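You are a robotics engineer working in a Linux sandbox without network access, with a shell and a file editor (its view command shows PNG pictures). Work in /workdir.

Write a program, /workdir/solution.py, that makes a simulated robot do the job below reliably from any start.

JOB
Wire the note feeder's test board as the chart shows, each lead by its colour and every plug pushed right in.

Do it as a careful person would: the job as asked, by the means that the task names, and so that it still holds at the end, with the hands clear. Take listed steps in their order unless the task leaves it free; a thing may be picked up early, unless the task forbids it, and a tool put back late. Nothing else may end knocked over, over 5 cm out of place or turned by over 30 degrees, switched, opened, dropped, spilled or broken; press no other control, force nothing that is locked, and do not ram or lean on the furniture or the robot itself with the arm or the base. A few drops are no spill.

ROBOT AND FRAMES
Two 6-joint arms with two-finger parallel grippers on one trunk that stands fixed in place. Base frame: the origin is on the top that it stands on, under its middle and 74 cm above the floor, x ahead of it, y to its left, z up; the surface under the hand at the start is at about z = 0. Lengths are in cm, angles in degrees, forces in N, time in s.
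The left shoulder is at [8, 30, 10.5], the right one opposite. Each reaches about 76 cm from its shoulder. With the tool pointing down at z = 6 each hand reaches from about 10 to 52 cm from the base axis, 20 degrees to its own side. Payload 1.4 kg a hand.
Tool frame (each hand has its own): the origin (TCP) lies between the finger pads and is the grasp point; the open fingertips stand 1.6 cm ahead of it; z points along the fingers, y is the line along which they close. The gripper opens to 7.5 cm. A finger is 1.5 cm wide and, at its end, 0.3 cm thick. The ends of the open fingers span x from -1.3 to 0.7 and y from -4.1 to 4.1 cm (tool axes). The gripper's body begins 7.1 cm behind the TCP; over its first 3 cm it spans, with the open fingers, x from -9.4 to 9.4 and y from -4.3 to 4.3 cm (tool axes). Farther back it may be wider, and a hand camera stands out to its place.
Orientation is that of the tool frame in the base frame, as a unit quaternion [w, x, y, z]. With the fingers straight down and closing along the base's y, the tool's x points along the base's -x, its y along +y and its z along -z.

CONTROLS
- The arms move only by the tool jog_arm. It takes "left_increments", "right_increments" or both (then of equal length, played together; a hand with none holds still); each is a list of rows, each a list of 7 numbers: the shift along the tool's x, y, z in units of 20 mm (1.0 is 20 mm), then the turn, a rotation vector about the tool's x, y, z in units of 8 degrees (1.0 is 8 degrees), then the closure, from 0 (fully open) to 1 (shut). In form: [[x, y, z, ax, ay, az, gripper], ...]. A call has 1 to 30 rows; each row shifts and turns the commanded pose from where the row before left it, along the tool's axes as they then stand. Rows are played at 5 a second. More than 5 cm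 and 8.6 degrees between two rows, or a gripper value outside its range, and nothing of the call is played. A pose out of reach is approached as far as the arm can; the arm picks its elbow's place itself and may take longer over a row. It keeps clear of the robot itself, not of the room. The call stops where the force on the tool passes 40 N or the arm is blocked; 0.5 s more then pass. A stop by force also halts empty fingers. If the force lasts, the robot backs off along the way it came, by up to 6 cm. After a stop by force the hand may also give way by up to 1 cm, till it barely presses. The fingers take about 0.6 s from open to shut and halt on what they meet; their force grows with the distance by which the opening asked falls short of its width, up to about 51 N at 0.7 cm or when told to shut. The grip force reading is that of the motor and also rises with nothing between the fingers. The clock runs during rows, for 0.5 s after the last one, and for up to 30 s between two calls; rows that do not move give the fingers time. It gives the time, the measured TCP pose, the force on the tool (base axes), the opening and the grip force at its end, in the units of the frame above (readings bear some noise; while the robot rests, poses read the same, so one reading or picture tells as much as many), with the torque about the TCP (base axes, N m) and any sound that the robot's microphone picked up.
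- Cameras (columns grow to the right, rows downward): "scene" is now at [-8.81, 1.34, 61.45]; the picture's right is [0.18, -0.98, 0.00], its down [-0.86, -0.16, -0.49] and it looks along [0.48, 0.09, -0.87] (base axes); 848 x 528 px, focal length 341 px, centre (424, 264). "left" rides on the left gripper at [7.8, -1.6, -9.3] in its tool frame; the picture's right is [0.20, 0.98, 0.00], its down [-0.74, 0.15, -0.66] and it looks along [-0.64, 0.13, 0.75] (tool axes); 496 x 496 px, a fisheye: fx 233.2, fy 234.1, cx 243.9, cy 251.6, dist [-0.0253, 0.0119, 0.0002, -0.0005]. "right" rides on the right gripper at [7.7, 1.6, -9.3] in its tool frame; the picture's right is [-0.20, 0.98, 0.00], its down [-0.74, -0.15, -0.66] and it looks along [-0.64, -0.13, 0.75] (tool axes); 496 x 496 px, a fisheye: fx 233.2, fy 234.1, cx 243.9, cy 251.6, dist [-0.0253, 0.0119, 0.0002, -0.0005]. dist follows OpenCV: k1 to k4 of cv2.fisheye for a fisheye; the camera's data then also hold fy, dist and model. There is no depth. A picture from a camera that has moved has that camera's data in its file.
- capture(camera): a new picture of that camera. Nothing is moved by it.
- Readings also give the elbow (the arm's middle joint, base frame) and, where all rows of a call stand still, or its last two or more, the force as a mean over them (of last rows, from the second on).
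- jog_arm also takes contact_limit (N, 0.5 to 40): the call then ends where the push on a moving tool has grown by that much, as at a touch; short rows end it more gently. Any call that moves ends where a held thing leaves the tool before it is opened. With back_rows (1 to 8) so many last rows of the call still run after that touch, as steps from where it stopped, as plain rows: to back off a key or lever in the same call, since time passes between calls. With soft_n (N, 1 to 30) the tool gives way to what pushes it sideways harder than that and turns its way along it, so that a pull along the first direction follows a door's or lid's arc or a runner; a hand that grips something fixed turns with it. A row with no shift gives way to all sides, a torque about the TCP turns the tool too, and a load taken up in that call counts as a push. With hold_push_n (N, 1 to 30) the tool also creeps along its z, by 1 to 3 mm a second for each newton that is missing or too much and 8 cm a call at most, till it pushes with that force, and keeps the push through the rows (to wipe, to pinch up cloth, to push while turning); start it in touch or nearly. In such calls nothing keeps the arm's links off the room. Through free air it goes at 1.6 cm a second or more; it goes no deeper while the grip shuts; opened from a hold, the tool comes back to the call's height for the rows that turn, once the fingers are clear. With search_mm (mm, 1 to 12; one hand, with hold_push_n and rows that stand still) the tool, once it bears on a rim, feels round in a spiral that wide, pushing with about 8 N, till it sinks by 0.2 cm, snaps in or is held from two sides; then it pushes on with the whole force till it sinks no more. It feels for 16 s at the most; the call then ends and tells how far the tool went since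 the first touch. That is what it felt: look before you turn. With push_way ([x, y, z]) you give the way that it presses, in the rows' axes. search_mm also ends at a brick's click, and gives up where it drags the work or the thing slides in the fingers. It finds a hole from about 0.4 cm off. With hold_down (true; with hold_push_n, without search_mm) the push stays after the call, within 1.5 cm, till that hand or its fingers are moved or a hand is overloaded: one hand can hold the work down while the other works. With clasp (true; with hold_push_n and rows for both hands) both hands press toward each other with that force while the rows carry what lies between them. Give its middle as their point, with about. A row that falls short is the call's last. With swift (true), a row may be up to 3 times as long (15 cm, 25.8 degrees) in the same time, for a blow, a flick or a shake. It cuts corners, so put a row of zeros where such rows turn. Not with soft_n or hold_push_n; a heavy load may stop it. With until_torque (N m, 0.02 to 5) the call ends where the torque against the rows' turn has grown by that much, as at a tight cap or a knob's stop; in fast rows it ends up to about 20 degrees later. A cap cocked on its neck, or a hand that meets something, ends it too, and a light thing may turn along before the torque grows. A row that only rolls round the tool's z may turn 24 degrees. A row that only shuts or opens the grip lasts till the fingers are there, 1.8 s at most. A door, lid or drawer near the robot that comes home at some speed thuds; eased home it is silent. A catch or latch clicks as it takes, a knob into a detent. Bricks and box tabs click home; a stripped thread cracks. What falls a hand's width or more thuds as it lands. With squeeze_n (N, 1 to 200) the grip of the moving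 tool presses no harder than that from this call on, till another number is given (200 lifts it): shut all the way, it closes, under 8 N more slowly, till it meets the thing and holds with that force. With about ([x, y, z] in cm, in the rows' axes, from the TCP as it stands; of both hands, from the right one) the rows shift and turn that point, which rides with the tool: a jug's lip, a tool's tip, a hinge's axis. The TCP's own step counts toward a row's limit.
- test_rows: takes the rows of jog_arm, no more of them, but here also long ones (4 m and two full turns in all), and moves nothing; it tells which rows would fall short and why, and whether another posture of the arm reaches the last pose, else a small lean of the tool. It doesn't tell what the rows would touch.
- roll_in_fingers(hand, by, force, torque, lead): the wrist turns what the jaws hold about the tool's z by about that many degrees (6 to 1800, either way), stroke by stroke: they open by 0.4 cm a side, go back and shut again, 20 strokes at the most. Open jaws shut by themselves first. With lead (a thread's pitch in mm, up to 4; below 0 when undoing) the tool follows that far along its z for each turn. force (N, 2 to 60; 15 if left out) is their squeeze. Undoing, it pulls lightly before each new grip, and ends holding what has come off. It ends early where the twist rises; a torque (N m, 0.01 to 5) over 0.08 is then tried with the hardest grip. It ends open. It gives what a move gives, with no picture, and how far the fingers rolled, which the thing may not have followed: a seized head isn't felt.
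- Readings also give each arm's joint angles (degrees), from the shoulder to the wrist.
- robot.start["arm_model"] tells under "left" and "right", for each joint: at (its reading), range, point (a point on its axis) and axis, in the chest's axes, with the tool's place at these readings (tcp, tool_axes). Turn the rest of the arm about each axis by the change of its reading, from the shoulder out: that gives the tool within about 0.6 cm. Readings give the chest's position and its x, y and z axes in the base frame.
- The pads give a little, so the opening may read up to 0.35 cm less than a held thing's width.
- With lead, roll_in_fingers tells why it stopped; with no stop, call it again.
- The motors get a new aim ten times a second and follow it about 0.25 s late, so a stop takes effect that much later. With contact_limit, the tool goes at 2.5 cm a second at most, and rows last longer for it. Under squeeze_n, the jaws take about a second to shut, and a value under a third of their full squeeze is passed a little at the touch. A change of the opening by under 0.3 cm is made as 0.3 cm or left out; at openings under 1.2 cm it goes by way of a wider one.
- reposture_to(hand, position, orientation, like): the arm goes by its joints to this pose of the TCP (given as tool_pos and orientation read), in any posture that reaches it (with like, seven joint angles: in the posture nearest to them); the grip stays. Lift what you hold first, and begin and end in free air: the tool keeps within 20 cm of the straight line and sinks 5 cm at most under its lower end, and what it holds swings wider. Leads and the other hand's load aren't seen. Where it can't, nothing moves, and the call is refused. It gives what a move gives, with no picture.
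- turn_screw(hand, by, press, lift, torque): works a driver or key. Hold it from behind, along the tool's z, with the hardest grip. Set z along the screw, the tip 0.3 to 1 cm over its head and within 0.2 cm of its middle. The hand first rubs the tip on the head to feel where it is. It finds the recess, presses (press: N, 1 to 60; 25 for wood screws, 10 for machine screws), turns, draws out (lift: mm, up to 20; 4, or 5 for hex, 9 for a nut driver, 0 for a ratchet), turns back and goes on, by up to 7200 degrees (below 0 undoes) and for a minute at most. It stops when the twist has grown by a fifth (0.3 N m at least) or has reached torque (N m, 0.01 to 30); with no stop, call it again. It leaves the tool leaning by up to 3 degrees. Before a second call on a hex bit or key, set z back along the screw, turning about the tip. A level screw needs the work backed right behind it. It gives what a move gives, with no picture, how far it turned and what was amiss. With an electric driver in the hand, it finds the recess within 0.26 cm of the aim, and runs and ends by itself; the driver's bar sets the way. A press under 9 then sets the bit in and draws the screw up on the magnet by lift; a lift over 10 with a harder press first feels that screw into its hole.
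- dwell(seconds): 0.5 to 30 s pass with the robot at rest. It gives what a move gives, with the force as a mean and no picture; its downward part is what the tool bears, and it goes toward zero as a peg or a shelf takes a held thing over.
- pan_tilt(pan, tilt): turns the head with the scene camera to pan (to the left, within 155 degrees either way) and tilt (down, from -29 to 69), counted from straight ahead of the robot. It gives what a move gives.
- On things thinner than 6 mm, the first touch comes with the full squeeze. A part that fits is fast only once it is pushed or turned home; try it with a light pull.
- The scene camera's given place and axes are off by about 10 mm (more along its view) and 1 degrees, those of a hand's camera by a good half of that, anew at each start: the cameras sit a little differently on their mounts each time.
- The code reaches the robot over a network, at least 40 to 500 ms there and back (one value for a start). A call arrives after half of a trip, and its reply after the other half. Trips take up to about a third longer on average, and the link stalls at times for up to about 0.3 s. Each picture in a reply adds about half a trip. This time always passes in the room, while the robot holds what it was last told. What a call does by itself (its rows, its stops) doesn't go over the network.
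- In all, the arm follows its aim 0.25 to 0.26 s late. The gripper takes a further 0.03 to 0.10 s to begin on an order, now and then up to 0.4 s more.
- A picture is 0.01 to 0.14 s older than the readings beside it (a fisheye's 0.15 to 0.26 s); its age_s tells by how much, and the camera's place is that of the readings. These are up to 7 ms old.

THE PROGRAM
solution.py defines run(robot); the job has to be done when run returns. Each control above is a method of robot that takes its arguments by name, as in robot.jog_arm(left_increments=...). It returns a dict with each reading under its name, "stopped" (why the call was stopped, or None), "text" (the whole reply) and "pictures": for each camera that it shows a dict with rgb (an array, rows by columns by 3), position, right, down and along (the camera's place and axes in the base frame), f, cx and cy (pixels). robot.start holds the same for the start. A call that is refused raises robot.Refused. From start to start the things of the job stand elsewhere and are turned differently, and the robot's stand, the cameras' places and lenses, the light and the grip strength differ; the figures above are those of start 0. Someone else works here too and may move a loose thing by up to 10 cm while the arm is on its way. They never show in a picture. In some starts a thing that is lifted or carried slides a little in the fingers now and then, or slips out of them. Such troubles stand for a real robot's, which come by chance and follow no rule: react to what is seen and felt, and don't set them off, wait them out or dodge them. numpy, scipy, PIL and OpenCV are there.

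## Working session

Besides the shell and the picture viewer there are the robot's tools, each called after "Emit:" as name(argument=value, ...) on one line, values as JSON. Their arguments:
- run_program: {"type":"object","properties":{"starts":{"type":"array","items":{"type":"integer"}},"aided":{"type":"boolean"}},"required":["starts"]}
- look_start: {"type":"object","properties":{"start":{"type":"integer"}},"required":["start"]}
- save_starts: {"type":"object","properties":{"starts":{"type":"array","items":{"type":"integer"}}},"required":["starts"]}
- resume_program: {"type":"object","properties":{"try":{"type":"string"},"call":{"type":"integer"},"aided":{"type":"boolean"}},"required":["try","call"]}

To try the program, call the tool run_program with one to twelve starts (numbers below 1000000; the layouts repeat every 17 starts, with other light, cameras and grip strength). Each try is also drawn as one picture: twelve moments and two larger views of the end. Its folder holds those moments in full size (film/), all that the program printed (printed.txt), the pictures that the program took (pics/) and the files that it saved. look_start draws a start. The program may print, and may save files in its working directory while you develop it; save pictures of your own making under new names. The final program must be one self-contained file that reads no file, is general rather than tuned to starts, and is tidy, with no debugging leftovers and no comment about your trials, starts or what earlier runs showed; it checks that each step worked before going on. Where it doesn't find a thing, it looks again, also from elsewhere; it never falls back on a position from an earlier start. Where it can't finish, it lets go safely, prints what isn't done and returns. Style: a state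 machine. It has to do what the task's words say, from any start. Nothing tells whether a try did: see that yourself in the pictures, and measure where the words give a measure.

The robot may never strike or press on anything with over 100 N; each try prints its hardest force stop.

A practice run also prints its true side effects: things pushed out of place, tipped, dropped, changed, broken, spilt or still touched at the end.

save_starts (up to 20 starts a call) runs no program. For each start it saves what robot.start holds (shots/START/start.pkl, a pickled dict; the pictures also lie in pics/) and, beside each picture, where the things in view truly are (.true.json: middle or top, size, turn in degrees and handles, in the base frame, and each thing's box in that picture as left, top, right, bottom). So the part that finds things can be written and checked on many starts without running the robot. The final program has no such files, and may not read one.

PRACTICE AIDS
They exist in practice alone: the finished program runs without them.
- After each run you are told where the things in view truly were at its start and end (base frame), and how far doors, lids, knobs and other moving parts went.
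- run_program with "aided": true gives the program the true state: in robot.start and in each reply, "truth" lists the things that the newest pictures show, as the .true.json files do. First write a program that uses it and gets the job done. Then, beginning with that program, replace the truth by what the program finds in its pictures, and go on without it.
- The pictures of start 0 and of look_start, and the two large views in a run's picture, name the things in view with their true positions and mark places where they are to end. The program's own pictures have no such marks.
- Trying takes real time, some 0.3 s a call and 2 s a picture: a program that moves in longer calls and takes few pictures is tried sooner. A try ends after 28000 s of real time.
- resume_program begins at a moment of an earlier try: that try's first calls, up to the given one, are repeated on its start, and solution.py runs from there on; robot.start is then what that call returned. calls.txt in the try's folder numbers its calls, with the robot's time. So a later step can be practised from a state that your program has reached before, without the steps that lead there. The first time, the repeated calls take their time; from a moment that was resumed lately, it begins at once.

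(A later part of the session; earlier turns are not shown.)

```bash
cd /workdir && sed -n 330,640p src/g_job.py
```

```text
    def handover_fits(self, *station):
        arms, backs, spares = (self.left, self.left, self.right), (5, 5, 8), (4, 10, 10)
        for arm, (p, R), back, spare in zip(arms, self.handover_poses(*station), backs, spares):
            near, far = arm.solve(p, R, margin=spare), arm.solve(p - back * R[:, 2], R, margin=3)
            if near is None or far is None or self.room.slack(arm, near, 2.0) < 0:
                return False
        return True

    def present(self):
        """Hold the pin out to the right hand."""
        room, left = self.room, self.left
        if not pin_is_free(left.load):
            return self.fetch
        self.bring_trailing_end(1)
        wish = room.board.point(26, 3, 20)
        if room.leash is not None:
            wish = at_height(room.leash + 14 * unit(wish - room.leash), 19)
        for offset in sorted(room.random.normal(0, 1.3, (1200, 5)), key=np.linalg.norm):
            centre = wish + offset[:3] * (5, 5, 2)
            axis = heading(yaw_of(centre - left.base) - 57 + 10 * offset[3])
            up = turn(axis * math.radians(45 + 8 * offset[4])) @ UP
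            if self.handover_fits(centre, axis, up):
                self.station = centre, axis, up
                note("  station", centre, yaw_of(axis), up, offset)  #D
                room.travel(left, left.posture(*self.handover_poses(*self.station)[0]), speed=10.0, rest=3)
                return self.clamp
        return self.fetch

    def clamp(self):
        """Take the pin with the right hand."""
        left, right = self.left, self.right
        self.check_load(left)
        if not pin_is_free(left.load):
            return self.fetch
        held = left.load.out_of(*left.pose())
        closing = np.cross(left.pose()[1][:, 1], held.axis)
        closing *= np.sign(closing @ self.station[2])
        plug = held.copy().loosen(0.3, 2)
        note("    left belief", plug.centre, plug.axis, "truth", true_plug(self, plug))  #D

        def pose(back):
            p, R = holding(PIN_GRASP, plug.centre, plug.axis, closing)
            return p - back * R[:, 2], R

        right.opening = 2.2
        self.room.travel(right, right.posture(*pose(8)), left, speed=18.0, rest=0)
        for back in (4.0, 1.8):
            right.settle(*pose(back), within=0.3)
            plug = observe(right.look(), self.colour, plug.loosen(0.08, 1), left.solids()) or plug
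            note("    right belief", plug.centre, plug.axis)  #D
        back = 0.0
        for _ in range(3):
            right.grip(1.6)
            right.settle(*pose(back))
            right.look()  #D
            right.grip(0.0)
            note("    clamped", right.width, right.force, left.force)  #D
            if PIN_WIDTHS[0] < right.width < PIN_WIDTHS[1]:
                right.load = PIN_GRASP.copy()
                self.plug = held.loosen(0.2, 4).square_to(right.pose()[1][:, 1])
                return self.regrasp
            back += 0.5 if right.width > PIN_WIDTHS[1] else -0.35
        right.grip(2.2)
        raise Setback("the right hand does not get hold of the pin")

    def regrasp(self):
        """Let go with the left hand and take the body again from behind."""
        left, right, plug = self.left, self.right, self.plug.copy()
        up = right.pose()[1][:, 1]
        left.let_go(2.8, 5.0)
        self.again = self.regrasp

        def pose(grasp, back):
            p, R = holding(grasp, plug.centre, plug.axis, -np.cross(up, plug.axis))
            return p - back * R[:, 2], R

        for grasp, back in ((top_grasp(1, 20), 4.5), (REAR_GRASP, 4.0), (REAR_GRASP, 1.5)):
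            if back > 3:
                self.room.travel(left, left.posture(*pose(grasp, back)), right, rest=3)
            else:
                left.settle(*pose(grasp, back), within=0.2)
            plug = self.sight(left, plug.loosen(0.1, 2).square_to(up), right.solids())
        left.settle(*pose(REAR_GRASP, 0))
        self.take_body(left, plug)
        self.again = self.approach
        self.park(right, withdraw=True)
        self.check_load(left)
        return self.approach

    # ---- plugging in

    def upright(self, tip, grasp=None):
        """The left hand's pose with the held pin pointing down at this point."""
        return holding(grasp or self.left.load, tip + PLUG_TIP * UP, -UP, self.closing)

    def choose_side(self, hole, grasp):
        """Choose from which side the left hand works at this socket: with room for it, and a view of the hole."""
        room, left, options = self.room, self.left, []
        far_end = next((point for point in (room.leash, self.trailing) if point is not None), hole)
        cord = at_height(far_end - hole, 0) / max(1.0, math.dist(far_end, hole))
        for yaw in range(0, 360, 10):
            self.closing = np.cross(heading(yaw), UP)
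            deep = left.solve(*self.upright(hole - PIN_LENGTH * UP, grasp), margin=12)
            if deep is not None and left.solve(*self.upright(hole + 4 * UP, grasp), margin=3) is not None:
                p, R = left.pose(deep)
                gap = room.clearance(p + hand_points(2.4) @ R.T, but=self.socket).min()
                sight = np.linspace(hole, left.camera_pose(deep)[0] + PIN_LENGTH * UP, 20)[3:]
                score = (min(gap, 1.0) + 3 * min(room.clearance(sight, but=self.socket).min(), 1.0) - 0.5 * heading(yaw) @ cord
                         + min(left.chain.margin(deep), 30) / 40 + 0.6 * self.chance())
                if gap > 0.4:
                    options.append((score, self.closing))
        if not options:
            raise Setback(f"the left hand cannot get at socket {self.socket}")
        self.closing = max(options, key=lambda option: option[0])[1]

    def approach(self):
        """Bring the pin over its socket."""
        room, left = self.room, self.left
        free = [name for name in self.wiring[self.colour] if name not in room.seated]
        self.socket = max(free, key=lambda name: (SOCKETS[name][0], -SOCKETS[name][1]))
        hole = room.board.socket(self.socket)
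        self.bring_trailing_end(np.sign(SOCKETS[self.socket][0]))
        self.choose_side(hole, left.load)
        note("  approach", yaw_of(np.cross(UP, self.closing)) - room.board.yaw, np.degrees(left.posture(*self.upright(hole + 4 * UP))))  #D
        room.travel(left, left.posture(*self.upright(hole + 4 * UP)), speed=10.0, rest=3)
        return self.insert

    def insert(self):
        """Touch the block beside the socket, see from there where the hole is, and set the pin into it."""
        left, board = self.left, self.room.board
        view = self.check_load(left)
        if self.room.follow_board(view):
            raise Setback("the board has been moved")
        ring = find_ring(view, board.socket(self.socket), 1.2)
        if ring is None:
            raise Setback(f"socket {self.socket} is not seen where it was")
        hole = self.hole = view.hit(ring, BLOCK_TOP)
        note("    hole", hole - board.socket(self.socket))  #D
        away = unit(at_height(hole - view.p, 0))
        aim = hole + board.axes @ (math.copysign(0.8, away @ board.axes[:, 0]), 0.4 * away @ board.axes[:, 1], 0)
        if self.peck(aim) > 0.4:
            raise Setback(f"the pin met nothing beside socket {self.socket}")
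        drift = self.see_miss(level=True) - (aim - hole)
        for along, across in PECKS:
            aim = hole + along * away + across * np.cross(UP, away) - drift
            if self.peck(aim) > 0.25:
                return self.seat
            drift += 0.55 * (self.see_miss() - (aim - hole) - drift)
        raise Setback(f"the pin does not enter socket {self.socket}")

    def peck(self, aim):
        """Lower the pin lightly on this point, each joint coming the same way each time; gives how deep it got."""
        left = self.left
        high, low, deep = (left.need(*self.upright(aim + z * UP)) for z in (1.6, 0.6, -0.4))
        way = np.where(deep - high > math.radians(-0.2), 1, -1)
        lag = way * (JOINT_FRICTION + JOINT_PLAY)
        start = low - way * np.maximum(abs(low - high), math.radians(1.3))
        path = [high - lag, start - lag, start - lag, low + lag, deep + lag, deep + lag + left.give(deep, -2.5 * UP)]
        if not left.follow(path, speed=3.0, rest=2):
            raise Setback(f"the left arm was stopped over socket {self.socket}")
        note("    peck", aim - self.hole, "depth", BLOCK_TOP - left.place(left.load.tip)[2], left.force, "truth", true_tip(self))  #D
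        return BLOCK_TOP - left.place(left.load.tip)[2]

    def see_miss(self, level=False):
        """By how much the pin, standing on the block, is seen to miss the hole; level takes its length from that."""
        left = self.left
        view = left.look()
        seen = observe(view, self.colour, left.load.copy().loosen(0.1, 3).out_of(*left.pose()))
        if seen is None or seen.axis[2] > -cosd(9):
            raise Setback("the plug is not seen upright over its socket")
        tip, ring = view.hit(view.project(seen.tip), BLOCK_TOP), find_ring(view, self.hole, 0.4)
        if level:
            seen.centre += tip - seen.tip
            left.load = seen.into(*left.pose())
        note("    miss", tip - (self.hole if ring is None else view.hit(ring, BLOCK_TOP)), ring is not None, "tilt", np.degrees(seen.axis[:2]), "truth", true_tip(self))  #D
        return tip - (self.hole if ring is None else view.hit(ring, BLOCK_TOP))

    def seat(self):
        """Push the plug home, a little harder row by row, and let go of it."""
        left, room = self.left, self.room
        hole = at_height(left.place(left.load.tip), BLOCK_TOP)
        mouth, goal = left.need(*self.upright(hole)), PUSHES[min(self.pushes[self.socket], len(PUSHES) - 1)]
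        self.pushes[self.socket] += 1
        for force in range(6, 42, 3):
            depth = min(BLOCK_TOP - left.place(left.load.tip)[2] + 0.3, PIN_LENGTH + 0.1)
            q = left.need(*self.upright(hole - depth * UP))
            moved = left.follow([left.lead(q, mouth) + left.give(q, -force * UP)], speed=3.0)
            note("    push", force, moved, left.place(left.load.tip) - hole, left.force)  #D
            if not moved or left.force[2] > goal:
                break
        left.follow([left.reading], speed=3.0, rest=2)
        note("    eased", left.place(left.load.tip) - hole, left.force)  #D
        room.seated[self.socket] = self.todo.pop(0)
        self.unchecked = list(room.seated)
        if self.trailing is not None:
            self.lying[self.colour] = [Plug(hole + min(21, math.dist(hole, self.trailing)) * unit(self.trailing - hole), UP)]
        left.let_go()
        return self.check

    def unseat(self):
        """Put the socket in work back on the list."""
        self.todo.insert(0, self.room.seated.pop(self.socket))
        self.unchecked.remove(self.socket)
        self.lying[self.colour] = [Plug(self.hole, UP)]
        self.room.leash = self.room.anchor(self.colour)

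    def standing(self, view):
        """The plug that this view shows standing in the socket in work, or None."""
        block = self.hole + box((-1, 1), (-1, 1), (-2, -0.15))
        belief = Plug(self.hole + (PLUG_FACE + 0.3) * UP, -UP, 0.06, 1).loosen(0.4, 0, UP)
        plug = observe(view, self.colour, belief, [block])
        return plug if plug and plug.quality > 0.08 else None

    def views_of_socket(self):
        """Slanting pictures of the socket in work: from where the left hand is, then from other sides."""
        left = self.left
        sight = self.hole - left.camera_pose(left.q)[0]
        if np.linalg.norm(sight) < 24 and -0.85 < unit(sight)[2] < -0.4:
            left.wait()
            yield left.look()
        postures, sights = self.room.viewpoints(left, self.hole, 17, 24)
        for q in postures[sights[:, 2] > -0.8][:4]:
            self.room.travel(left, q, rest=3)
            yield left.look()

    def check(self):
        """See whether the plug is right in; one that stands proud is pushed again, one that is gone is sought."""
        self.home.discard(self.socket)
        empty = False
        for view in self.views_of_socket():
            self.plug = self.standing(view)
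            note("    check", view.tag, self.socket, self.plug and (self.plug.at(PLUG_FACE) - self.hole, self.plug.quality), "truth", true_tip(self))  #D
            if self.plug is None:
                empty = empty or find_ring(view, self.hole, 0.5) is not None
                continue
            if self.plug.at(PLUG_FACE)[2] < BLOCK_TOP + HOME_GAP:
                self.home.add(self.socket)
            elif self.pushes[self.socket] < len(PUSHES):
                return self.retake
            self.unchecked.remove(self.socket)
            self.failures = 0
            return self.find
        if empty:
            self.unseat()
        raise Setback(f"no {self.colour} plug is seen in socket {self.socket}")

    def retake(self):
        """Take hold again of a plug that stands part way in."""
        left, plug = self.left, self.plug
        self.choose_side(self.hole, REAR_GRASP)

        def pose(back):
            p, R = self.upright(plug.tip, REAR_GRASP)
            return p - back * R[:, 2], R

        left.opening = 2.4
        self.room.travel(left, left.posture(*pose(4.0)), rest=3)
        for back in (1.5, 0.0):
            plug = self.sight(left, plug.loosen(0.08, 1))
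            left.settle(*pose(back), within=0.12)
        self.take_body(left, plug)
        self.unseat()
        self.again = self.approach
        return self.seat

    def inspect(self):
        """When all is in, look once more at each of the earlier plugs."""
        if not self.unchecked:
            return None
        self.unchecked.append(self.unchecked.pop(0))
        self.socket = self.unchecked[-1]
        self.colour, self.hole = self.room.seated[self.socket], self.room.board.socket(self.socket)
        self.room.leash = self.trailing = None
        return self.check

    # ---- when a step has failed, and at the end

    def clear_hands(self, keeper=None):
        for arm in (self.right, self.left):
            if arm is not keeper:
                self.park(arm, withdraw=True)

    def recover(self):
        """Part the hands; try the step again with the plug in hand, or lay it down and begin anew."""
        for arm in (self.left, self.right):
            arm.wait()
        keeper = self.keeper()
        self.clear_hands(keeper)
        if keeper is None:
            return self.survey if self.todo is None else self.find
        if keeper.pose()[0][2] < CORD_TOP:
            keeper.withdraw(4.0, UP)
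        return self.again if self.failures % 2 else self.fetch

    def finish(self):
        """Leave the hands empty and clear, and tell what is not done."""
        for step in (self.recover, self.fetch, self.clear_hands):
            try:
                step()
            except (Setback, self.robot.Refused) as trouble:
                print(f"finish: {trouble}")
        missing = [name for name in SOCKETS if name not in self.home]
        print(f"Not done: no plug was seen right in at {', '.join(missing)}." if missing else "All eight plugs are in.")


def run(robot):
    Job(robot).run()
```

```bash
cd /workdir && cat src/f_plug.py src/c_view.py
```

```text
# ------------------------------------------------------------------------------------- plugs

# Along a plug's axis, counted from the middle of its body toward the pin.
PLUG_TIP, PLUG_FACE, PLUG_SHOULDER, PLUG_REAR = 2.65, 1.25, -1.25, -2.35
PLUG_RADIUS = 0.6
CORD_LENGTH = 28.5

# Points of the outline: place on the axis, radius, angle from the side toward the pin's end, whether the body's colour ends there.
OUTLINE = np.array([(place, radius, angle if side else 180 - angle, coloured) for side in (0, 1) for place, radius, angle, coloured in
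                    [(place, PLUG_RADIUS, 0, 1) for place in np.linspace(-1.05, 1.05, 7)]
                    + [(-1.55, 0.41, 0, 1), (-1.85, 0.36, 0, 1), (-2.15, 0.31, 0, 1), (-2.6, 0.18, 0, 1)]
                    + [(PLUG_FACE, PLUG_RADIUS - 0.02, angle, 1) for angle in (30, 42, 54, 66)]
                    + [(PLUG_SHOULDER, PLUG_RADIUS - 0.02, -28, 1)]
                    + [(1.75, 0.2, 0, 0), (1.95, 0.2, 0, 0), (2.15, 0.2, 0, 0), (2.35, 0.17, 0, 0), (2.55, 0.13, 0, 0),
                       (PLUG_TIP, 0.1, 75, 0)]])


class Plug:
    """What is known of a plug's pose: middle of the body, way of the pin, and their covariance."""

    def __init__(self, centre, axis, shift=0.0, swing=0.0):
        self.centre, self.axis, self.doubt = np.array(centre, float), unit(axis), np.zeros((6, 6))
        self.quality = 0.0                        # how plainly its last picture showed it
        self.loosen(shift, swing)

    def at(self, place):
        return self.centre + place * self.axis

    @property
    def tip(self):
        return self.at(PLUG_TIP)

    @property
    def rear(self):
        return self.at(PLUG_REAR)

    def loosen(self, shift, swing, way=None):
        """Allow for a further shift (along way, if given) and a further swing in degrees."""
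        self.doubt[:3, :3] += shift ** 2 * (np.eye(3) if way is None else np.outer(way, way))
        self.doubt[3:, 3:] += math.radians(swing) ** 2 * (np.eye(3) - np.outer(self.axis, self.axis))
        return self

    def out_of(self, p, R):
        """This pose, given in the frame p, R, as seen from outside it."""
        plug, both = Plug(p + R @ self.centre, R @ self.axis), np.kron(np.eye(2), R)
        plug.doubt = both @ self.doubt @ both.T
        return plug

    def into(self, p, R):
        return self.out_of(-R.T @ p, R.T)

    def copy(self):
        return self.out_of(np.zeros(3), np.eye(3))

    def learn(self, place, way, point, error):
        """Take in that this place of the axis lies level with point, measured along way."""
        row = np.r_[way, place * way]
        gain = self.doubt @ row / (row @ self.doubt @ row + error ** 2)
        change = gain * (way @ (point - self.at(place)))
        self.centre, self.axis = self.centre + change[:3], unit(self.axis + change[3:])
        self.doubt = self.doubt - np.outer(gain, row @ self.doubt)
        return self

    def between_pads(self):
        """Take in that the body lies midway between the pads of the tool in whose frame it is given."""
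        for place in (-1, 1):
            self.learn(place, np.array([0.0, 1, 0]), np.zeros(3), 0.05)
        return self

    def square_to(self, way):
        """Take in that the axis is square to this way, within a degree or so."""
        return self.learn(100.0, way, self.centre, 2.0)


def holding(grasp, centre, axis, closing):
    """The tool pose at which a plug held as grasp has this centre and axis, the pads closing along closing."""
    R = frame(axis, closing) @ frame(grasp.axis, np.array([0.0, 1, 0])).T
    return centre - R @ grasp.centre, R


def outline(view, poses):
    """For each pose (centre and axis) the points of its outline in this view, and the outward way at each."""
    centres, axes = poses[:, None, :3], unit(poses[:, None, 3:])
    sight = unit(centres - view.p)
    across = unit(np.cross(axes, sight))
    along, rim, end_on = np.cross(sight, across), np.cross(axes, across), (axes * sight).sum(-1, keepdims=True)
    place, radius, angle, _ = OUTLINE.T[..., None]
    cos, sin = np.cos(np.radians(angle)), np.sin(np.radians(angle))
    points = centres + place * axes + radius * (cos * across + sin * np.sign(end_on) * rim)
    return points, unit(cos * (np.abs(end_on) + 0.15) * across + sin * along)


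def exposed(view, pose, screens):
    """Which points of the outline neither the plug's own body nor a hand nor these solids hide."""
    points = outline(view, pose[None])[0][0]
    plug = Plug(pose[:3], pose[3:])
    sides = [unit(np.cross(plug.axis, plug.centre - view.p))]
    sides.append(np.cross(plug.axis, sides[0]))
    body = np.array([plug.at(place) + PLUG_RADIUS * (cosd(angle) * sides[0] + sind(angle) * sides[1])
                     for place in (PLUG_FACE, PLUG_SHOULDER) for angle in range(0, 360, 30)])
    thin = OUTLINE[:, 1] < 0.5
    inner = points + 0.2 * (plug.at(OUTLINE[:, :1]) - points)
    return view.sees(inner, screens) & ~(thin & view.crosses(points, body, 0.05, 1.1))


def outline_fit(view, colour, poses):
    """For each pose and each point of its outline: the colour inside and outside, and the edge's strength."""
    points, ways = outline(view, poses)
    pixels = view.project(points)
    outward = unit(view.project(points + 0.05 * ways) - pixels)

    def read(image, *offsets):
        where = np.float32([pixels + offset * outward for offset in offsets])
        return np.mean([cv2.remap(image, w[..., 0], w[..., 1], cv2.INTER_LINEAR) for w in where], 0)

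    hue, coloured = view.hue(colour), OUTLINE[:, 3]
    where = np.float32(2 * pixels + 0.5)
    xx, xy, yy = np.moveaxis(cv2.remap(view.edges(), where[..., 0], where[..., 1], cv2.INTER_LINEAR), -1, 0)
    x, y = outward[..., 0], outward[..., 1]
    return coloured * read(hue, -1.2, -3.0), coloured * read(hue, 1.6, 3.2), xx * x * x + 2 * xy * x * y + yy * y * y


def outline_scores(view, colour, poses, seen):
    inside, outside, edge = outline_fit(view, colour, poses)
    return (inside - outside + 0.8 * edge) @ seen / len(OUTLINE)


def observe(view, colour, belief, screens=()):
    """The belief improved by this picture, or None if the plug is not seen there."""
    random = np.random.default_rng(0)
    start = np.r_[belief.centre, belief.axis]
    prior = belief.copy().loosen(0.08, 3).doubt + 1e-6 * np.eye(6)
    mean, spread, penalty = start, 1.5 * prior, np.linalg.inv(prior) / 120
    for count in [1500] + [300] * 9:
        seen = exposed(view, mean, screens)
        poses = random.multivariate_normal(mean, spread, count, method="eigh")
        scores = outline_scores(view, colour, poses, seen) - ((poses - start) @ penalty * (poses - start)).sum(1)
        best = poses[np.argsort(scores)[-30:]]
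        mean, spread = best[-15:].mean(0), 0.75 * np.cov(best.T) + 0.25 * spread * (count < 1000)
    (inside,), (outside,), (edge,) = outline_fit(view, colour, mean[None])
    fit, belief, body = Plug(mean[:3], mean[3:]), belief.copy(), seen * OUTLINE[:, 3]
    filled, framed, sharp = (share @ body / max(body.sum(), 8) for share in (inside, inside - outside, edge))
    note("    observe", view.tag, colour, np.array([filled, framed, sharp]), int(seen.sum()), fit.centre - belief.centre, np.degrees(np.cross(belief.axis, fit.axis)))  #D
    keep_fit(view, belief, fit, screens, colour, seen)  #D
    if filled * sharp < 0.1:
        return None
    for place, way, weight in zip(OUTLINE[:, 0], outline(view, mean[None])[1][0], seen * edge * (inside - outside + 0.5)):
        if weight > 0.1:
            belief.learn(place, way, fit.at(place), 0.08 / math.sqrt(weight))
    belief.quality = framed * sharp * min(1.0, seen.sum() / 30)
    return belief


def cord_follows(view, colour, plug):
    """From 0 to 1, how plainly a thin line of this colour runs on from the plug's rear."""
    image = -5 * view.logs()[0] if colour == "black" else 2 * view.hue(colour)
    rear, ahead = view.project(plug.rear), view.project(plug.centre)
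    scale = view.focal[0] / math.dist(plug.rear, view.p)
    starts, bends = np.meshgrid(np.radians(np.arange(-30, 31, 3)), np.arange(-0.24, 0.25, 0.03))
    angles = math.radians(yaw_of(rear - ahead)) + starts.reshape(-1, 1) + bends.reshape(-1, 1) * np.arange(0, 5, 0.3)
    steps = scale * np.dstack([np.cos(angles), np.sin(angles)])
    path, across = rear + 0.3 * steps.cumsum(1), 0.65 * steps[..., ::-1] * (1, -1)
    middle, *sides = (cv2.remap(image, *np.moveaxis(np.float32(path + side * across), -1, 0), cv2.INTER_LINEAR,
                                borderMode=cv2.BORDER_REPLICATE) for side in (0, 1, -1))
    return np.clip(middle - np.maximum(*sides), -0.5, 1).mean(1).max()


def spot_plugs(view, colour, room):
    """The loose plugs of this colour that lie in view, the plainest first."""
    board = room.board
    lookalikes = [fixture for fixture, tint in zip(FIXTURES[1:], FIXTURE_COLOURS) if colour in tint]
    lookalikes += [(*SOCKETS[name], 0.7, 0.7, SEATED_TOP) for name, tint in room.seated.items() if tint == colour]
    screens = [board.centre + box((u - du, u + du), (v - dv, v + dv), (BOARD_TOP, top)) @ board.axes.T
               for u, v, du, dv, top in lookalikes]
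    hue = view.hue(colour) * view.clear() * (1 - view.hidden(screens))
    thick = cv2.GaussianBlur(hue, (0, 0), 2.5) - 0.7 * cv2.GaussianBlur(hue, (0, 0), 10)
    rows, columns = np.nonzero((thick > 0.3) & (thick == ndimage.maximum_filter(thick, 13)))
    guesses = []
    for i in np.argsort(-thick[rows, columns])[:25]:
        pixel = columns[i], rows[i]
        centre, sight = view.hit(pixel, BOARD_TOP + PLUG_RADIUS), view.ray(pixel)
        if board.beyond(centre) > 0:
            centre = view.hit(pixel, PLUG_RADIUS)
        if (sight[2] < -0.6 and room.may_lie_at(centre, colour)
                and room.fixed_clearance(np.linspace(view.p, centre, 12)).min() > -1):
            poses = np.array([[*(centre + shift * heading(yaw)), *heading(yaw)]
                              for yaw in range(0, 360, 8) for shift in np.arange(-0.8, 0.9, 0.2)])
            scores = outline_scores(view, colour, poses, np.ones(len(OUTLINE)))
            guesses.append((scores.max(), poses[scores.argmax()]))
    found = []
    for _, pose in sorted(guesses, key=lambda guess: -guess[0])[:6]:
        if all(math.dist(pose[:3], other.centre) > 1.0 for other in found):
            guess = Plug(pose[:3], pose[3:], 0.3, 14).loosen(0.5, 0, unit(pose[:3] - view.p))
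            plug = observe(view, colour, guess.learn(PLUG_FACE, UP, pose[:3], 0.1), screens)
            if plug and all(math.dist(plug.centre, other.centre) > 1.0 for other in found):
                plug.quality *= cord_follows(view, colour, plug)
                found.append(plug)
    return sorted((plug for plug in found if plug.quality > 0.2), key=lambda plug: -plug.quality)


# ----------------------------------------------------------------------------------- cameras

class View:
    """A picture with its camera; a hand camera's pose comes from the arm's calibration."""

    def __init__(self, picture, arm=None):
        self.rgb = picture["rgb"]
        self.focal = np.array([picture["f"], picture.get("fy", picture["f"])])
        self.centre = np.array([picture["cx"], picture["cy"]])
        self.dist = picture["dist"] if picture.get("model") == "fisheye" else None
        self.p = np.array(picture["position"], float)
        self.R = Rotation.from_matrix(np.column_stack([picture[k] for k in ("right", "down", "along")])).as_matrix()
        self.arm, self.cache = arm, {}
        self.tag = picture.get('tag')  #D
        if arm:
            tool = self.R @ arm.mount[1].T
            reading = arm.chain.inverse(self.p - tool @ arm.mount[0], tool, arm.reading)
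            arm.track(arm.reading if reading is None else reading)
            self.q, self.width = arm.q, arm.width
            self.update()

    def update(self):
        self.p, self.R = self.arm.camera_pose(self.q)

    def bend(self, angle):
        return 1 + sum(k * angle ** (2 * i + 2) for i, k in enumerate(self.dist))

    def project(self, points):
        local = (points - self.p) @ self.R
        if self.dist is None:
            return local[..., :2] / np.maximum(local[..., 2:], 1e-3) * self.focal + self.centre
        radius = np.maximum(np.linalg.norm(local[..., :2], axis=-1, keepdims=True), 1e-9)
        angle = np.minimum(np.arctan2(radius, local[..., 2:]), 1.5)
        return local[..., :2] / radius * angle * self.bend(angle) * self.focal + self.centre

    def ray(self, pixels):
        flat = (np.asarray(pixels, float) - self.centre) / self.focal
        if self.dist is None:
            return unit(np.concatenate([flat, np.ones_like(flat[..., :1])], -1)) @ self.R.T
        radius = np.maximum(np.linalg.norm(flat, axis=-1, keepdims=True), 1e-9)
        angle = radius
        for _ in range(5):
            angle = radius / self.bend(angle)
        return np.concatenate([flat / radius * np.sin(angle), np.cos(angle)], -1) @ self.R.T

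    def hit(self, pixels, z):
        """Where the rays through these pixels meet the level z."""
        ray = self.ray(pixels)
        return self.p + ray * (z - self.p[2]) / ray[..., 2:]

    def sample(self, image, points):
        where = self.project(points).astype(np.float32)
        return cv2.remap(image, where[..., 0], where[..., 1], cv2.INTER_LINEAR)

    def level(self, image, centre, reach, step):
        """The image as seen from above on the level of centre; rows run along y, columns along x."""
        return self.sample(image, level_grid(centre, reach, step))

    def cached(self, key, make):
        if key not in self.cache:
            self.cache[key] = make()
        return self.cache[key]

    def logs(self):
        """Log brightness of green, and the log ratios red to green and green to blue."""
        def make():
            red, green, blue = cv2.split(np.log(cv2.GaussianBlur(self.rgb.astype(np.float32), (0, 0), 0.6) + 8))
            return green, red - green, green - blue
        return self.cached("logs", make)

    def hue(self, colour):
        """For each pixel, from 0 to 1, how much it has this lead colour."""
        def make():
            level, rg, gb = self.logs()
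            if colour == "red":
                return ramp(rg - 0.5 * gb, 0.15, 0.75)
            if colour == "yellow":
                return ramp(gb - np.abs(rg), 0.38, 1.1)
            if colour == "blue":
                return ramp(-rg - gb, -0.1, 0.6)
            purple = cv2.GaussianBlur(rg - gb, (0, 0), 0.7)
            table = cv2.medianBlur(np.uint8(255 * ramp(purple, -0.28, -0.13)), 41) * np.float32(0.15 / 255) - 0.28
            return ramp(purple - table, 0.03, 0.15) * ramp(level, 4.85, 4.4) * ramp(np.abs(rg - 0.08), 0.3, 0.18)
        return self.cached(colour, make)

    def edges(self):
        """At twice the size, the colour gradient's products xx, xy and yy, as shares of the strongest nearby."""
        def make():
            large = cv2.GaussianBlur(cv2.resize(self.rgb.astype(np.float32), None, fx=2, fy=2, interpolation=cv2.INTER_CUBIC), (0, 0), 1.0)
            dy, dx = np.gradient(large, axis=(0, 1))
            products = np.dstack([(a * b).sum(2) for a, b in ((dx, dx), (dx, dy), (dy, dy))])
            return products / (cv2.dilate(products[..., 0] + products[..., 2], np.ones((5, 5))) + 8)[..., None]
        return self.cached("edges", make)

    def crosses(self, points, solid, margin, until):
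        """Whether the lines of sight to these points enter the convex solid before that share of their length."""
        faces = ConvexHull(solid).equations
        rate = (points - self.p) @ faces[:, :3].T
        share = (margin - faces[:, :3] @ self.p - faces[:, 3]) / np.where(rate == 0, 1e-9, rate)
        return np.where(rate < 0, share, 0.0).max(1) < np.where(rate < 0, until, share).min(1).clip(None, until)

    def own_solids(self):
        p, R = self.arm.pose(self.q)
        return [p + solid @ R.T for solid in gripper_solids(self.width)]

    def sees(self, points, screens=()):
        """Whether these points lie in the picture, hidden neither by the camera's own hand nor by the screens."""
        free = np.linalg.norm(self.project(points) - self.centre, axis=1) < 0.49 * self.rgb.shape[1]
        for solids, margin in ((self.own_solids(), 0.0), (screens, 0.1)):
            for solid in solids:
                free &= ~self.crosses(points, solid, margin, 0.98)
        return free

    def hidden(self, solids, border=0):
        """Mask of the pixels that these convex solids cover, widened by so many pixels."""
        mask = np.zeros(self.rgb.shape[:2], np.uint8)
        for corners in solids:
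            edges = np.array([np.linspace(a, b, 5) for a, b in itertools.combinations(corners, 2)])
            cv2.fillConvexPoly(mask, cv2.convexHull(self.project(edges.reshape(-1, 3)).round().astype(np.int32)), 1)
        return cv2.dilate(mask, np.ones((2 * border + 1, 2 * border + 1), np.uint8))

    def clear(self):
        """1 where the picture shows the room, 0 on the camera's own gripper and outside its lens."""
        def make():
            if self.arm is None:
                return np.ones(self.rgb.shape[:2], np.float32)
            own = self.hidden(self.own_solids(), 1)
            rows, columns = np.indices(own.shape)
            lens = np.hypot(columns - self.centre[0], rows - self.centre[1]) < 0.495 * own.shape[1]
            return (lens & (own == 0)).astype(np.float32)
        return self.cached("clear", make)


def level_grid(centre, reach, step):
    ticks = np.arange(-round(reach / step), round(reach / step) + 1) * step
    x, y = np.meshgrid(ticks, ticks)
    return centre + np.stack([x, y, 0 * x], -1)


def peak(scores):
    """Row and column of the highest score, to a fraction of a cell; None at the border."""
    j, i = np.unravel_index(scores.argmax(), scores.shape)
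    if not (0 < j < scores.shape[0] - 1 and 0 < i < scores.shape[1] - 1):
        return None
    lines = scores[j - 1:j + 2, i], scores[j, i - 1:i + 2]
    return np.array([j, i]) + [(a - c) / min(2 * (a + c - 2 * b), -1e-9) for a, b, c in lines]
```

```bash
cd /workdir && cat src/d_board.py; cat dev/harness.py; cat dev/build.sh; cat dev/res.py; cat dev/ev.py; cat dev/pv.py; cat dev/off.py
```

```text
# --------------------------------------------------------------------------- board and chart

BOARD_HALF = np.array([18.0, 10.5])
BOARD_TOP = 2.7
BLOCK_HALF = np.array([5.15, 1.3])
BLOCK_TOP = 4.7
BLOCKS = [(u, v) for v in (3, -3) for u in (-9, 9)]
SOCKETS = {"BATTERY +": (-11, 3), "BATTERY -": (-7, 3), "MOTOR -": (7, 3), "MOTOR +": (11, 3),
           "SWITCH IN": (-11, -3), "SWITCH OUT": (-7, -3), "BUTTON IN": (7, -3), "BUTTON OUT": (11, -3)}
RING_RADIUS = 0.62
COLOURS = ("red", "yellow", "black", "blue")


class Board:
    """The board's pose: u runs to its right, v to its far side."""

    def __init__(self, x, y, yaw):
        self.centre, self.yaw = np.array([x, y, 0.0]), yaw
        self.axes = np.column_stack([heading(yaw), heading(yaw + 90), UP])

    def point(self, u, v, z=0.0):
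        return self.centre + self.axes @ (u, v, z)

    def local(self, points):
        return (points - self.centre) @ self.axes

    def socket(self, name):
        return self.point(*SOCKETS[name], BLOCK_TOP)

    def beyond(self, points):
        """How far points lie outside the board's outline; below 0 over the board."""
        return (np.abs(self.local(points)[..., :2]) - BOARD_HALF).max(-1)

    def beyond_blocks(self, points):
        local = self.local(points)[..., None, :2]
        return (np.abs(local - BLOCKS) - BLOCK_HALF).max(-1).min(-1)


def locate_board(view, centre, reach, yaws):
    """Match the orange top and the four white blocks; gives the best pose and a score up to 1."""
    step, half = 0.3, 23.1
    _, rg, gb = view.logs()
    warmth = np.clip(rg + gb, 0.05, 0.9)
    seen = view.level(warmth, centre, reach + 15, 1.0)[view.level(view.clear(), centre, reach + 15, 1.0) > 0.9]
    if seen.size < 100:
        return None, 0.0
    divide = seen.mean()
    for _ in range(5):
        divide = (seen[seen >= divide].mean() + seen[seen <= divide].mean()) / 2
    orange = np.clip((warmth - divide) / (0.3 * divide), -1, 1) * view.clear()
    maps = [view.level(orange, at_height(centre, z), reach + half, step) for z in (BOARD_TOP, BLOCK_TOP)]
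    grid, best = level_grid(np.zeros(3), half, step), (-1.0, None)
    for yaw in yaws:
        board = Board(0, 0, yaw)
        edge, block = board.beyond(grid), board.beyond_blocks(grid)
        score = 0
        for image, (plus, minus) in zip(maps, (((edge < 0) & (edge > -2), (edge > 0) & (edge < 2)),
                                               ((block > 0.3) & (block < 1.8), block < 0))):
            pattern = (plus / plus.sum() - minus / minus.sum()).astype(np.float32)
            score = score + cv2.matchTemplate(image, pattern, cv2.TM_CCORR) / 4
        j, i = np.unravel_index(score.argmax(), score.shape)
        if score[j, i] > best[0]:
            x, y, _ = level_grid(centre, reach, step)[j, i]
            best = float(score[j, i]), Board(x, y, yaw)
    return best[1], best[0]


def find_ring(view, where, reach):
    """The pixel of the socket ring within reach of this place, or None."""
    step, half = 0.04, 0.88
    radius = np.linalg.norm(level_grid(np.zeros(3), half, step), axis=-1)
    pattern = ramp(radius, RING_RADIUS - 0.06, RING_RADIUS + 0.06).astype(np.float32)
    green = view.level(view.rgb[..., 1].astype(np.float32), where, reach + half, step)
    scores = cv2.matchTemplate(green, pattern, cv2.TM_CCOEFF_NORMED)
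    cell = peak(scores)
    if cell is None or scores.max() < 0.75:
        return None
    point = where + step * np.r_[cell[::-1] - scores.shape[0] // 2, 0]
    return view.project(point) if view.level(view.clear(), point, half, 0.2).min() > 0.5 else None


def find_rings(view, board, reach, names=SOCKETS):
    found = {name: find_ring(view, board.socket(name), reach) for name in names}
    return {name: pixel for name, pixel in found.items() if pixel is not None}


def fingertip_points(view):
    p, R = view.arm.pose(view.q)
    return p + np.array([FINGER_APEX + (0, side * (view.width / 2 + APEX_INSET), 0) for side in (-1, 1)]) @ R.T


def find_fingertips(views):
    """Pixels of the two fingertips, which stay dark and in place while the room behind them changes."""
    bright = np.percentile([view.rgb[..., 1] for view in views], 80, axis=0).astype(np.float32)
    left, top = views[0].project(fingertip_points(views[0])).mean(0).round().astype(int) - (95, 40)
    window = cv2.resize(bright[top:top + 75, left:left + 190], None, fx=4, fy=4, interpolation=cv2.INTER_CUBIC)
    labels, _ = ndimage.label(window < (np.percentile(window[-40:], 10) + np.percentile(window, 60)) / 2)
    found, sizes = np.unique(labels[-1][labels[-1] > 0], return_counts=True)
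    if len(found) < 2:
        return None
    tips = []
    for label in found[np.argsort(sizes)[-2:]]:
        rows, columns = np.nonzero(labels == label)
        tips.append((columns[rows <= rows.min() + 5].mean(), rows.min()))
    return (np.array(sorted(tips)) - 1.5) / 4 + (left, top)


def calibrate(arm, sightings, fingertips, board, move_board):
    """Fit the arm's errors (and the board's pose) to the rings seen; gives the board and the misses in pixels."""
    count, first = len(arm.errors), sightings[0][0]

    def unpack(x):
        arm.errors = x[:count] * arm.SPREAD
        return Board(*(np.r_[board.centre[:2], board.yaw] + x[count:])) if move_board else board

    def misses(x):
        placed, out = unpack(x), []
        for view, rings in sightings:
            view.update()
            out.append(view.project(np.array([placed.socket(name) for name in rings])) - list(rings.values()))
        return np.vstack(out)

    def residuals(x):
        miss = misses(x) / 0.7
        tips = (first.project(fingertip_points(first)) - fingertips) / 0.2
        return np.r_[(miss / (1 + (miss ** 2).sum(1, keepdims=True) / 6) ** 0.3).ravel(), tips.ravel(), x[:count]]

    x = least_squares(residuals, np.r_[arm.errors / arm.SPREAD, np.zeros(3 * move_board)], max_nfev=25).x
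    return unpack(x), np.linalg.norm(misses(x), axis=1)


def fit_arm(arm, views, board, move_board):
    """Calibrate the arm from these views of the board; gives the board's pose."""
    fingertips = find_fingertips(views)
    rough = [locate_board(view, board.centre, 6, board.yaw + np.arange(-8, 9, 2))[0] for view in views]
    rings = [find_rings(view, pose, 1.5) if pose else {} for view, pose in zip(views, rough)]
    for least in (4, 2, 2):
        sightings = [(view, seen) for view, seen in zip(views, rings) if len(seen) >= least]
        if fingertips is None or len(sightings) < len(views) / 2:
            raise Setback(f"the {arm.name} camera did not show enough of the sockets and its fingertips")
        board, misses = calibrate(arm, sightings, fingertips, board, move_board)
        for view in views:
            view.update()
        rings = [find_rings(view, board, 0.5) for view in views]
    note("  calibrated", arm.name, len(sightings), len(misses), np.sqrt(np.mean(misses ** 2)), arm.errors)  #D
    if len(sightings) < 0.75 * len(views) or np.median(misses) > 1.2:
        raise Setback(f"the {arm.name} camera's views of the sockets do not agree")
    return board


def read_chart(view):
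    """The sockets of each lead's colour and the pose of the chart's foot, or None."""
    level, rg, gb = view.logs()
    discs = np.float32([[(0.502 + u / 36, 0.5 - v / 12.8) for u, v in SOCKETS.values()]])
    for warmth in np.arange(0.3, 0.75, 0.05):
        for outline in cv2.findContours(np.uint8(rg + gb > warmth), cv2.RETR_LIST, cv2.CHAIN_APPROX_SIMPLE)[0]:
            hull = cv2.convexHull(outline)
            panel = np.float32(cv2.approxPolyDP(hull, 0.02 * cv2.arcLength(hull, True), True)[:, 0])
            if len(panel) != 4 or cv2.contourArea(outline) < max(4000, 0.9 * cv2.contourArea(panel)):
                continue
            panel = panel if cv2.contourArea(panel, True) > 0 else panel[::-1]
            panel = np.roll(panel, -panel.sum(1).argmin(), 0)
            to_picture = cv2.getPerspectiveTransform(np.float32([(0, 0), (1, 0), (1, 1), (0, 1)]), panel)
            wiring = {colour: [] for colour in COLOURS}
            for name, (x, y) in zip(SOCKETS, cv2.perspectiveTransform(discs, to_picture)[0].round().astype(int)):
                shares = {colour: view.hue(colour)[y, x] for colour in COLOURS if colour != "black"}
                shares["black"] = 0.5 * (level[y, x] < np.median(level[y - 8:y + 9, x - 8:x + 9]) - 0.5)
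                if max(shares.values()) >= 0.5:
                    wiring[max(shares, key=shares.get)].append(name)
            if all(len(ends) == 2 for ends in wiring.values()):
                right, left = view.hit(panel[2:], 1.4)
                return wiring, Board(*(left + right)[:2] / 2, yaw_of(right - left))
    return None




# ---- development harness
import pickle, time as _time, base64, zlib, traceback
class Logged:
    def __init__(s, robot):
        s._r = robot; s.start = robot.start; s.Refused = robot.Refused; s.log = []; s.n = 0; s.clock = 0; s.truth = []; s.keep('start', {}, robot.start)
    def keep(s, name, kw, r):
        s.last = r; s.clock = r.get('time', s.clock)
        for p in r.get('pictures', {}).values(): p['tag'] = s.n
        if r.get('pictures'): s.truth = r.get('truth', [])
        r = dict(r); r.pop('text', None)
        if r.get('stopped'): note('!! stopped', r['stopped'])
        if any('reach' in k for k in r): note('!! reach', [k for k in r if 'reach' in k])
        if 'pictures' in r: r['pictures'] = {c: {k: v for k, v in p.items() if k != 'rgb'} for c, p in r['pictures'].items()}
        s.log.append((name, kw, r))
    def __getattr__(s, name):
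        if name.startswith('__'): raise AttributeError(name)
        def call(**kw):
            r = getattr(s._r, name)(**kw); s.n += 1; s.keep(name, kw, r)
            return r
        return call
    def save(s): pickle.dump(s.log, open('log.pkl', 'wb')); pickle.dump(_fits, open('fits.pkl', 'wb')); pickle.dump(_states, open('states.pkl', 'wb'))
def truth(r, name): return [t for t in r.get('truth', []) if name in t['name']]
_notes = open('notes.txt', 'w'); _fits = []; _states = {}; _tb = {}
def note(*a):
    with np.printoptions(suppress=True, precision=2, linewidth=200): print(*[round(float(x), 2) if isinstance(x, (float, np.floating)) else x for x in a], file=_notes, flush=True)
def keep_fit(view, belief, fit, screens, colour, seen):
    _fits.append((view.tag, colour, view.p, view.R, belief.centre, belief.axis, belief.doubt.copy(), fit.centre, fit.axis, list(screens), seen))
def _true_board(job):
    for t in job.robot.truth:
        if 'board' in t['name']: _tb['b'] = Board(*t['centre'][:2], t['yaw'])
    if 'b' not in _tb:
        for t in truth(job.robot.start, 'board'): _tb['b'] = Board(*t['centre'][:2], t['yaw'])
    return _tb.get('b')
def true_plug(job, plug):
    """belief minus truth, in the board's axes"""
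    T = [np.array(t['centre']) for t in job.robot.truth if t['name'] == job.colour + ' plug']; B = _true_board(job)
    if not T or B is None: return None
    return min((job.room.board.local(plug.at(0.15)) - B.local(t) for t in T), key=np.linalg.norm)
def true_tip(job):
    T = [t for t in job.robot.truth if t['name'] == job.colour + ' plug']; B = _true_board(job)
    if not T or B is None: return None
    t = min(T, key=lambda t: math.dist(t['centre'], B.socket(job.socket)))
    return B.local(np.array(t['centre'])) - (*SOCKETS[job.socket], 7.2), t.get('tilt')
def _plain(x):
    if isinstance(x, Logged): return ('$robot',)
    if hasattr(x, '__self__') and isinstance(x.__self__, Job): return ('$method', x.__name__)
    if isinstance(x, (Arm, Chain, Board, Room, Plug, Job)): return ('$' + type(x).__name__, {k: _plain(v) for k, v in vars(x).items() if k != 'survey'})
    if isinstance(x, dict): return {k: _plain(v) for k, v in x.items()}
    if isinstance(x, (list, tuple)): return type(x)(_plain(v) for v in x)
    return x
def _alive(x, robot):
    if isinstance(x, tuple) and x and isinstance(x[0], str) and x[0].startswith('$'):
        if x[0] == '$robot': return robot
        if x[0] == '$method': return x
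        o = object.__new__(globals()[x[0][1:]]); vars(o).update({k: _alive(v, robot) for k, v in x[1].items()}); return o
    if isinstance(x, dict): return {k: _alive(v, robot) for k, v in x.items()}
    if isinstance(x, (list, tuple)): return type(x)(_alive(v, robot) for v in x)
    return x
class _Enough(Exception): pass
LIMIT = 99; RESUME = None
def checkpoint(job, state):
    _states[job.robot.n] = pickle.dumps((state.__name__, _plain(job)))
    if job.room and len(job.home) >= LIMIT: raise _Enough
def run(robot):
    r = Logged(robot)
    try:
        if RESUME:
            name, plain = pickle.loads(zlib.decompress(base64.b64decode(RESUME[min(RESUME, key=lambda t: abs(t - robot.start['time']))]))); job = _alive(plain, r); job.survey = getattr(job, name)
            if getattr(job, 'again', None): job.again = getattr(job, job.again[1])
            for k, v in DEFAULTS.items(): vars(job).setdefault(k, v)
        else: job = Job(r)
        job.run()
    except _Enough: pass
    except Exception: note(traceback.format_exc()); raise
    finally: r.save()
DEFAULTS = {}
#!/bin/bash
# build.sh clean : the program alone;  build.sh [python lines...] : with the development harness
cd /workdir
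if [ "$1" = clean ]; then cat src/[a-z]_*.py | grep -v '#D$' > solution.py; else cat src/[a-z]_*.py dev/harness.py > solution.py; for l in "$@"; do echo "$l" >> solution.py; done; fi
python3 -c "import ast;ast.parse(open('/workdir/solution.py').read())"
"""res.py run:call ... -> prints a RESUME line (keyed by the robot's time at that call)"""
import sys,pickle,zlib,base64,glob
R={}
for a in sys.argv[1:]:
    run,call=a.split(':'); d=glob.glob(f'/workdir/runs/{run}')[0]; S=pickle.load(open(d+'/states.pkl','rb')); log=pickle.load(open(d+'/log.pkl','rb'))
    t=next(r['time'] for n,k,r in log[int(call)::-1] if 'time' in r); R[t]=base64.b64encode(zlib.compress(S[int(call)])).decode()
print('RESUME='+repr(R))
"""ev.py run [from to]: compact story of a run"""
import sys,re
L=open(f'/workdir/runs/{sys.argv[1]}/notes.txt').read().split('\n'); lo,hi=(int(sys.argv[2]),int(sys.argv[3])) if len(sys.argv)>2 else (0,99999)
out='';call=0
for l in L:
    if l.startswith('STATE'):
        w=l.split(); call=int(w[w.index('call')+1])
        if lo<=call<=hi: out+=('\n' if w[1] in('find','inspect') else '')+f' {w[1]}@{call}'+(f'({w[2]})' if w[1]=='pick' else f'({w[3]} {w[4]})' if w[1] in('insert','check') else '')
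    elif lo<=call<=hi:
        if l.startswith('SETBACK'): out+=' [!'+l.split(' ',2)[2][:60]+']'
        elif l.startswith('!!'): out+=' {'+l[3:130]+'}'
        elif l.strip().startswith('peck'): out+='.'
        elif l.strip().startswith('swing'): out+='~'
        elif l.strip().startswith('look_over'): out+='o'
        elif l.strip().startswith('clamped'): out+='c'
print(out)
"""pv.py run calls [-s scale -c cols -k crop]: pictures of these calls"""
import sys,glob,os,pickle,argparse,numpy as np
from PIL import Image, ImageDraw
sys.path.insert(0,'/workdir/dev'); from mont import mont
ap=argparse.ArgumentParser(); ap.add_argument('run'); ap.add_argument('calls'); ap.add_argument('-c',type=int,default=4); ap.add_argument('-s',type=float,default=0.7); ap.add_argument('-k',default=None); ap.add_argument('-g',type=float,default=0.7); ap.add_argument('-m',default='left,right,scene')
a=ap.parse_args(); d=glob.glob(f'/workdir/runs/{a.run}')[0]; log=pickle.load(open(d+'/log.pkl','rb'))
want=set()
for part in a.calls.split(','):
    lo,_,hi=part.partition('-'); want|=set(range(int(lo),int(hi or lo)+1))
ims=[]
for c in a.m.split(','):
    files=sorted(glob.glob(f'{d}/pics/*_{c}.png'),key=lambda f:int(os.path.basename(f).split('_')[0]))
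    calls=[i for i,(n,kw,r) in enumerate(log) if c in r.get('pictures',{})]
    for i,f in zip(calls,files[len(files)-len(calls):]):
        if i in want:
            x=np.array(Image.open(f).convert('RGB'))/255.
            if c!='scene': x=np.rot90(x,2)
            im=Image.fromarray((x**a.g*255).astype(np.uint8))
            if a.k: im=im.crop(eval(a.k))
            ImageDraw.Draw(im).text((3,3),f'{i} {c}',fill=(255,255,0)); ims.append((i,np.array(im)))
ims.sort(key=lambda t:t[0]); mont([x for _,x in ims],cols=a.c,scale=a.s,out='/tmp/m.png'); print([i for i,_ in ims])
"""offline helpers: load sources and logs"""
import glob, pickle, os, sys, json
from PIL import Image, ImageDraw
for _f in sorted(glob.glob('/workdir/src/[a-z]_*.py')): exec(compile(open(_f).read(), _f, 'exec'))
from mont import mont
def note(*a): pass
def keep_fit(*a): pass
np.set_printoptions(suppress=True, linewidth=170, precision=2)
def truth(r, name): return [t for t in r.get('truth', []) if name in t['name']]
def loadlog(run):
    d = glob.glob(f'/workdir/runs/{run}')[0]
    log = pickle.load(open(d + '/log.pkl', 'rb'))
    files = {c: sorted(glob.glob(f'{d}/pics/*_{c}.png'), key=lambda f: int(os.path.basename(f).split('_')[0])) for c in ('left', 'right', 'scene')}
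    for c in files:
        P = [r['pictures'][c] for n, kw, r in log if c in r.get('pictures', {})]
        assert len(P) <= len(files[c]), (c, len(P), len(files[c]))
        for p, f in zip(P, files[c][len(files[c]) - len(P):]):
            if 'rgb' not in p: p['rgb'] = cv2.imread(f)[..., ::-1].copy()
    return log
class Fake:
    def __init__(s, start): s.start = start
def replay(run):
    log = loadlog(run); rob = Fake(log[0][2]); A = {h: Arm(rob, h) for h in ('left', 'right')}; V = []
    for i, (n, kw, r) in enumerate(log):
        if 'left_tool_pos' in r:
            for a in A.values(): a.read(r)
        if n == 'capture':
            c = kw['camera']; v = View(r['pictures'][c], A.get(c)); v.cam = c; v.truth = r.get('truth', []); v.call = i; v.raw = r['pictures'][c]; V.append(v)
    return A, V, log
def show(a, g=0.8): return ((np.asarray(a) / 255.) ** g * 255).astype(np.uint8)
def draw(v, plugs, size=110, zoom=4, g=0.7, centre=None, img=None):
    c = v.project(plugs[0].centre if centre is None else centre).round().astype(int); h = size // 2
    src = show(v.rgb, g) if img is None else np.repeat(np.uint8(img * 255)[..., None], 3, 2)
    pad = cv2.copyMakeBorder(src, 300, 300, 300, 300, cv2.BORDER_CONSTANT); c = np.clip(c, -200, 700)
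    im = cv2.resize(pad[c[1] + 300 - h:c[1] + 300 + h, c[0] + 300 - h:c[0] + 300 + h], None, fx=zoom, fy=zoom, interpolation=cv2.INTER_CUBIC)
    for P, col in zip(plugs, [(0, 255, 0), (255, 0, 255), (0, 255, 255), (255, 255, 255)] * 3):
        pts = outline(v, np.r_[P.centre, P.axis][None])[0][0]; ok = getattr(P, 'seen', np.ones(len(pts), bool))
        for x, o in zip((v.project(pts) - c + h + 0.5) * zoom - 0.5, ok): cv2.circle(im, tuple(x.round().astype(int)), 1, col if o else (90, 90, 255), -1)
    return np.ascontiguousarray(np.rot90(im, 2))
import zlib
def states(run):
    d = glob.glob(f'/workdir/runs/{run}')[0]; return pickle.load(open(d + '/states.pkl', 'rb'))
def posed(run):
    """views of a state-machine run with that run's last calibration"""
    A, V, log = replay(run); S = states(run); name, plain = pickle.loads(S[max(S)]); j = plain[1]
    for h in A: A[h].errors = j[h][1]['errors']
    b = j['room'][1]['board'][1]; B = Board(*b['centre'][:2], b['yaw'])
    for v in V:
        v.tag = v.call
        if v.arm: v.update(); v.cache.pop('clear', None)
    t = truth(log[0][2], 'board'); TB = Board(*t[0]['centre'][:2], t[0]['yaw']) if t else None
    return A, V, log, B, TB
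```

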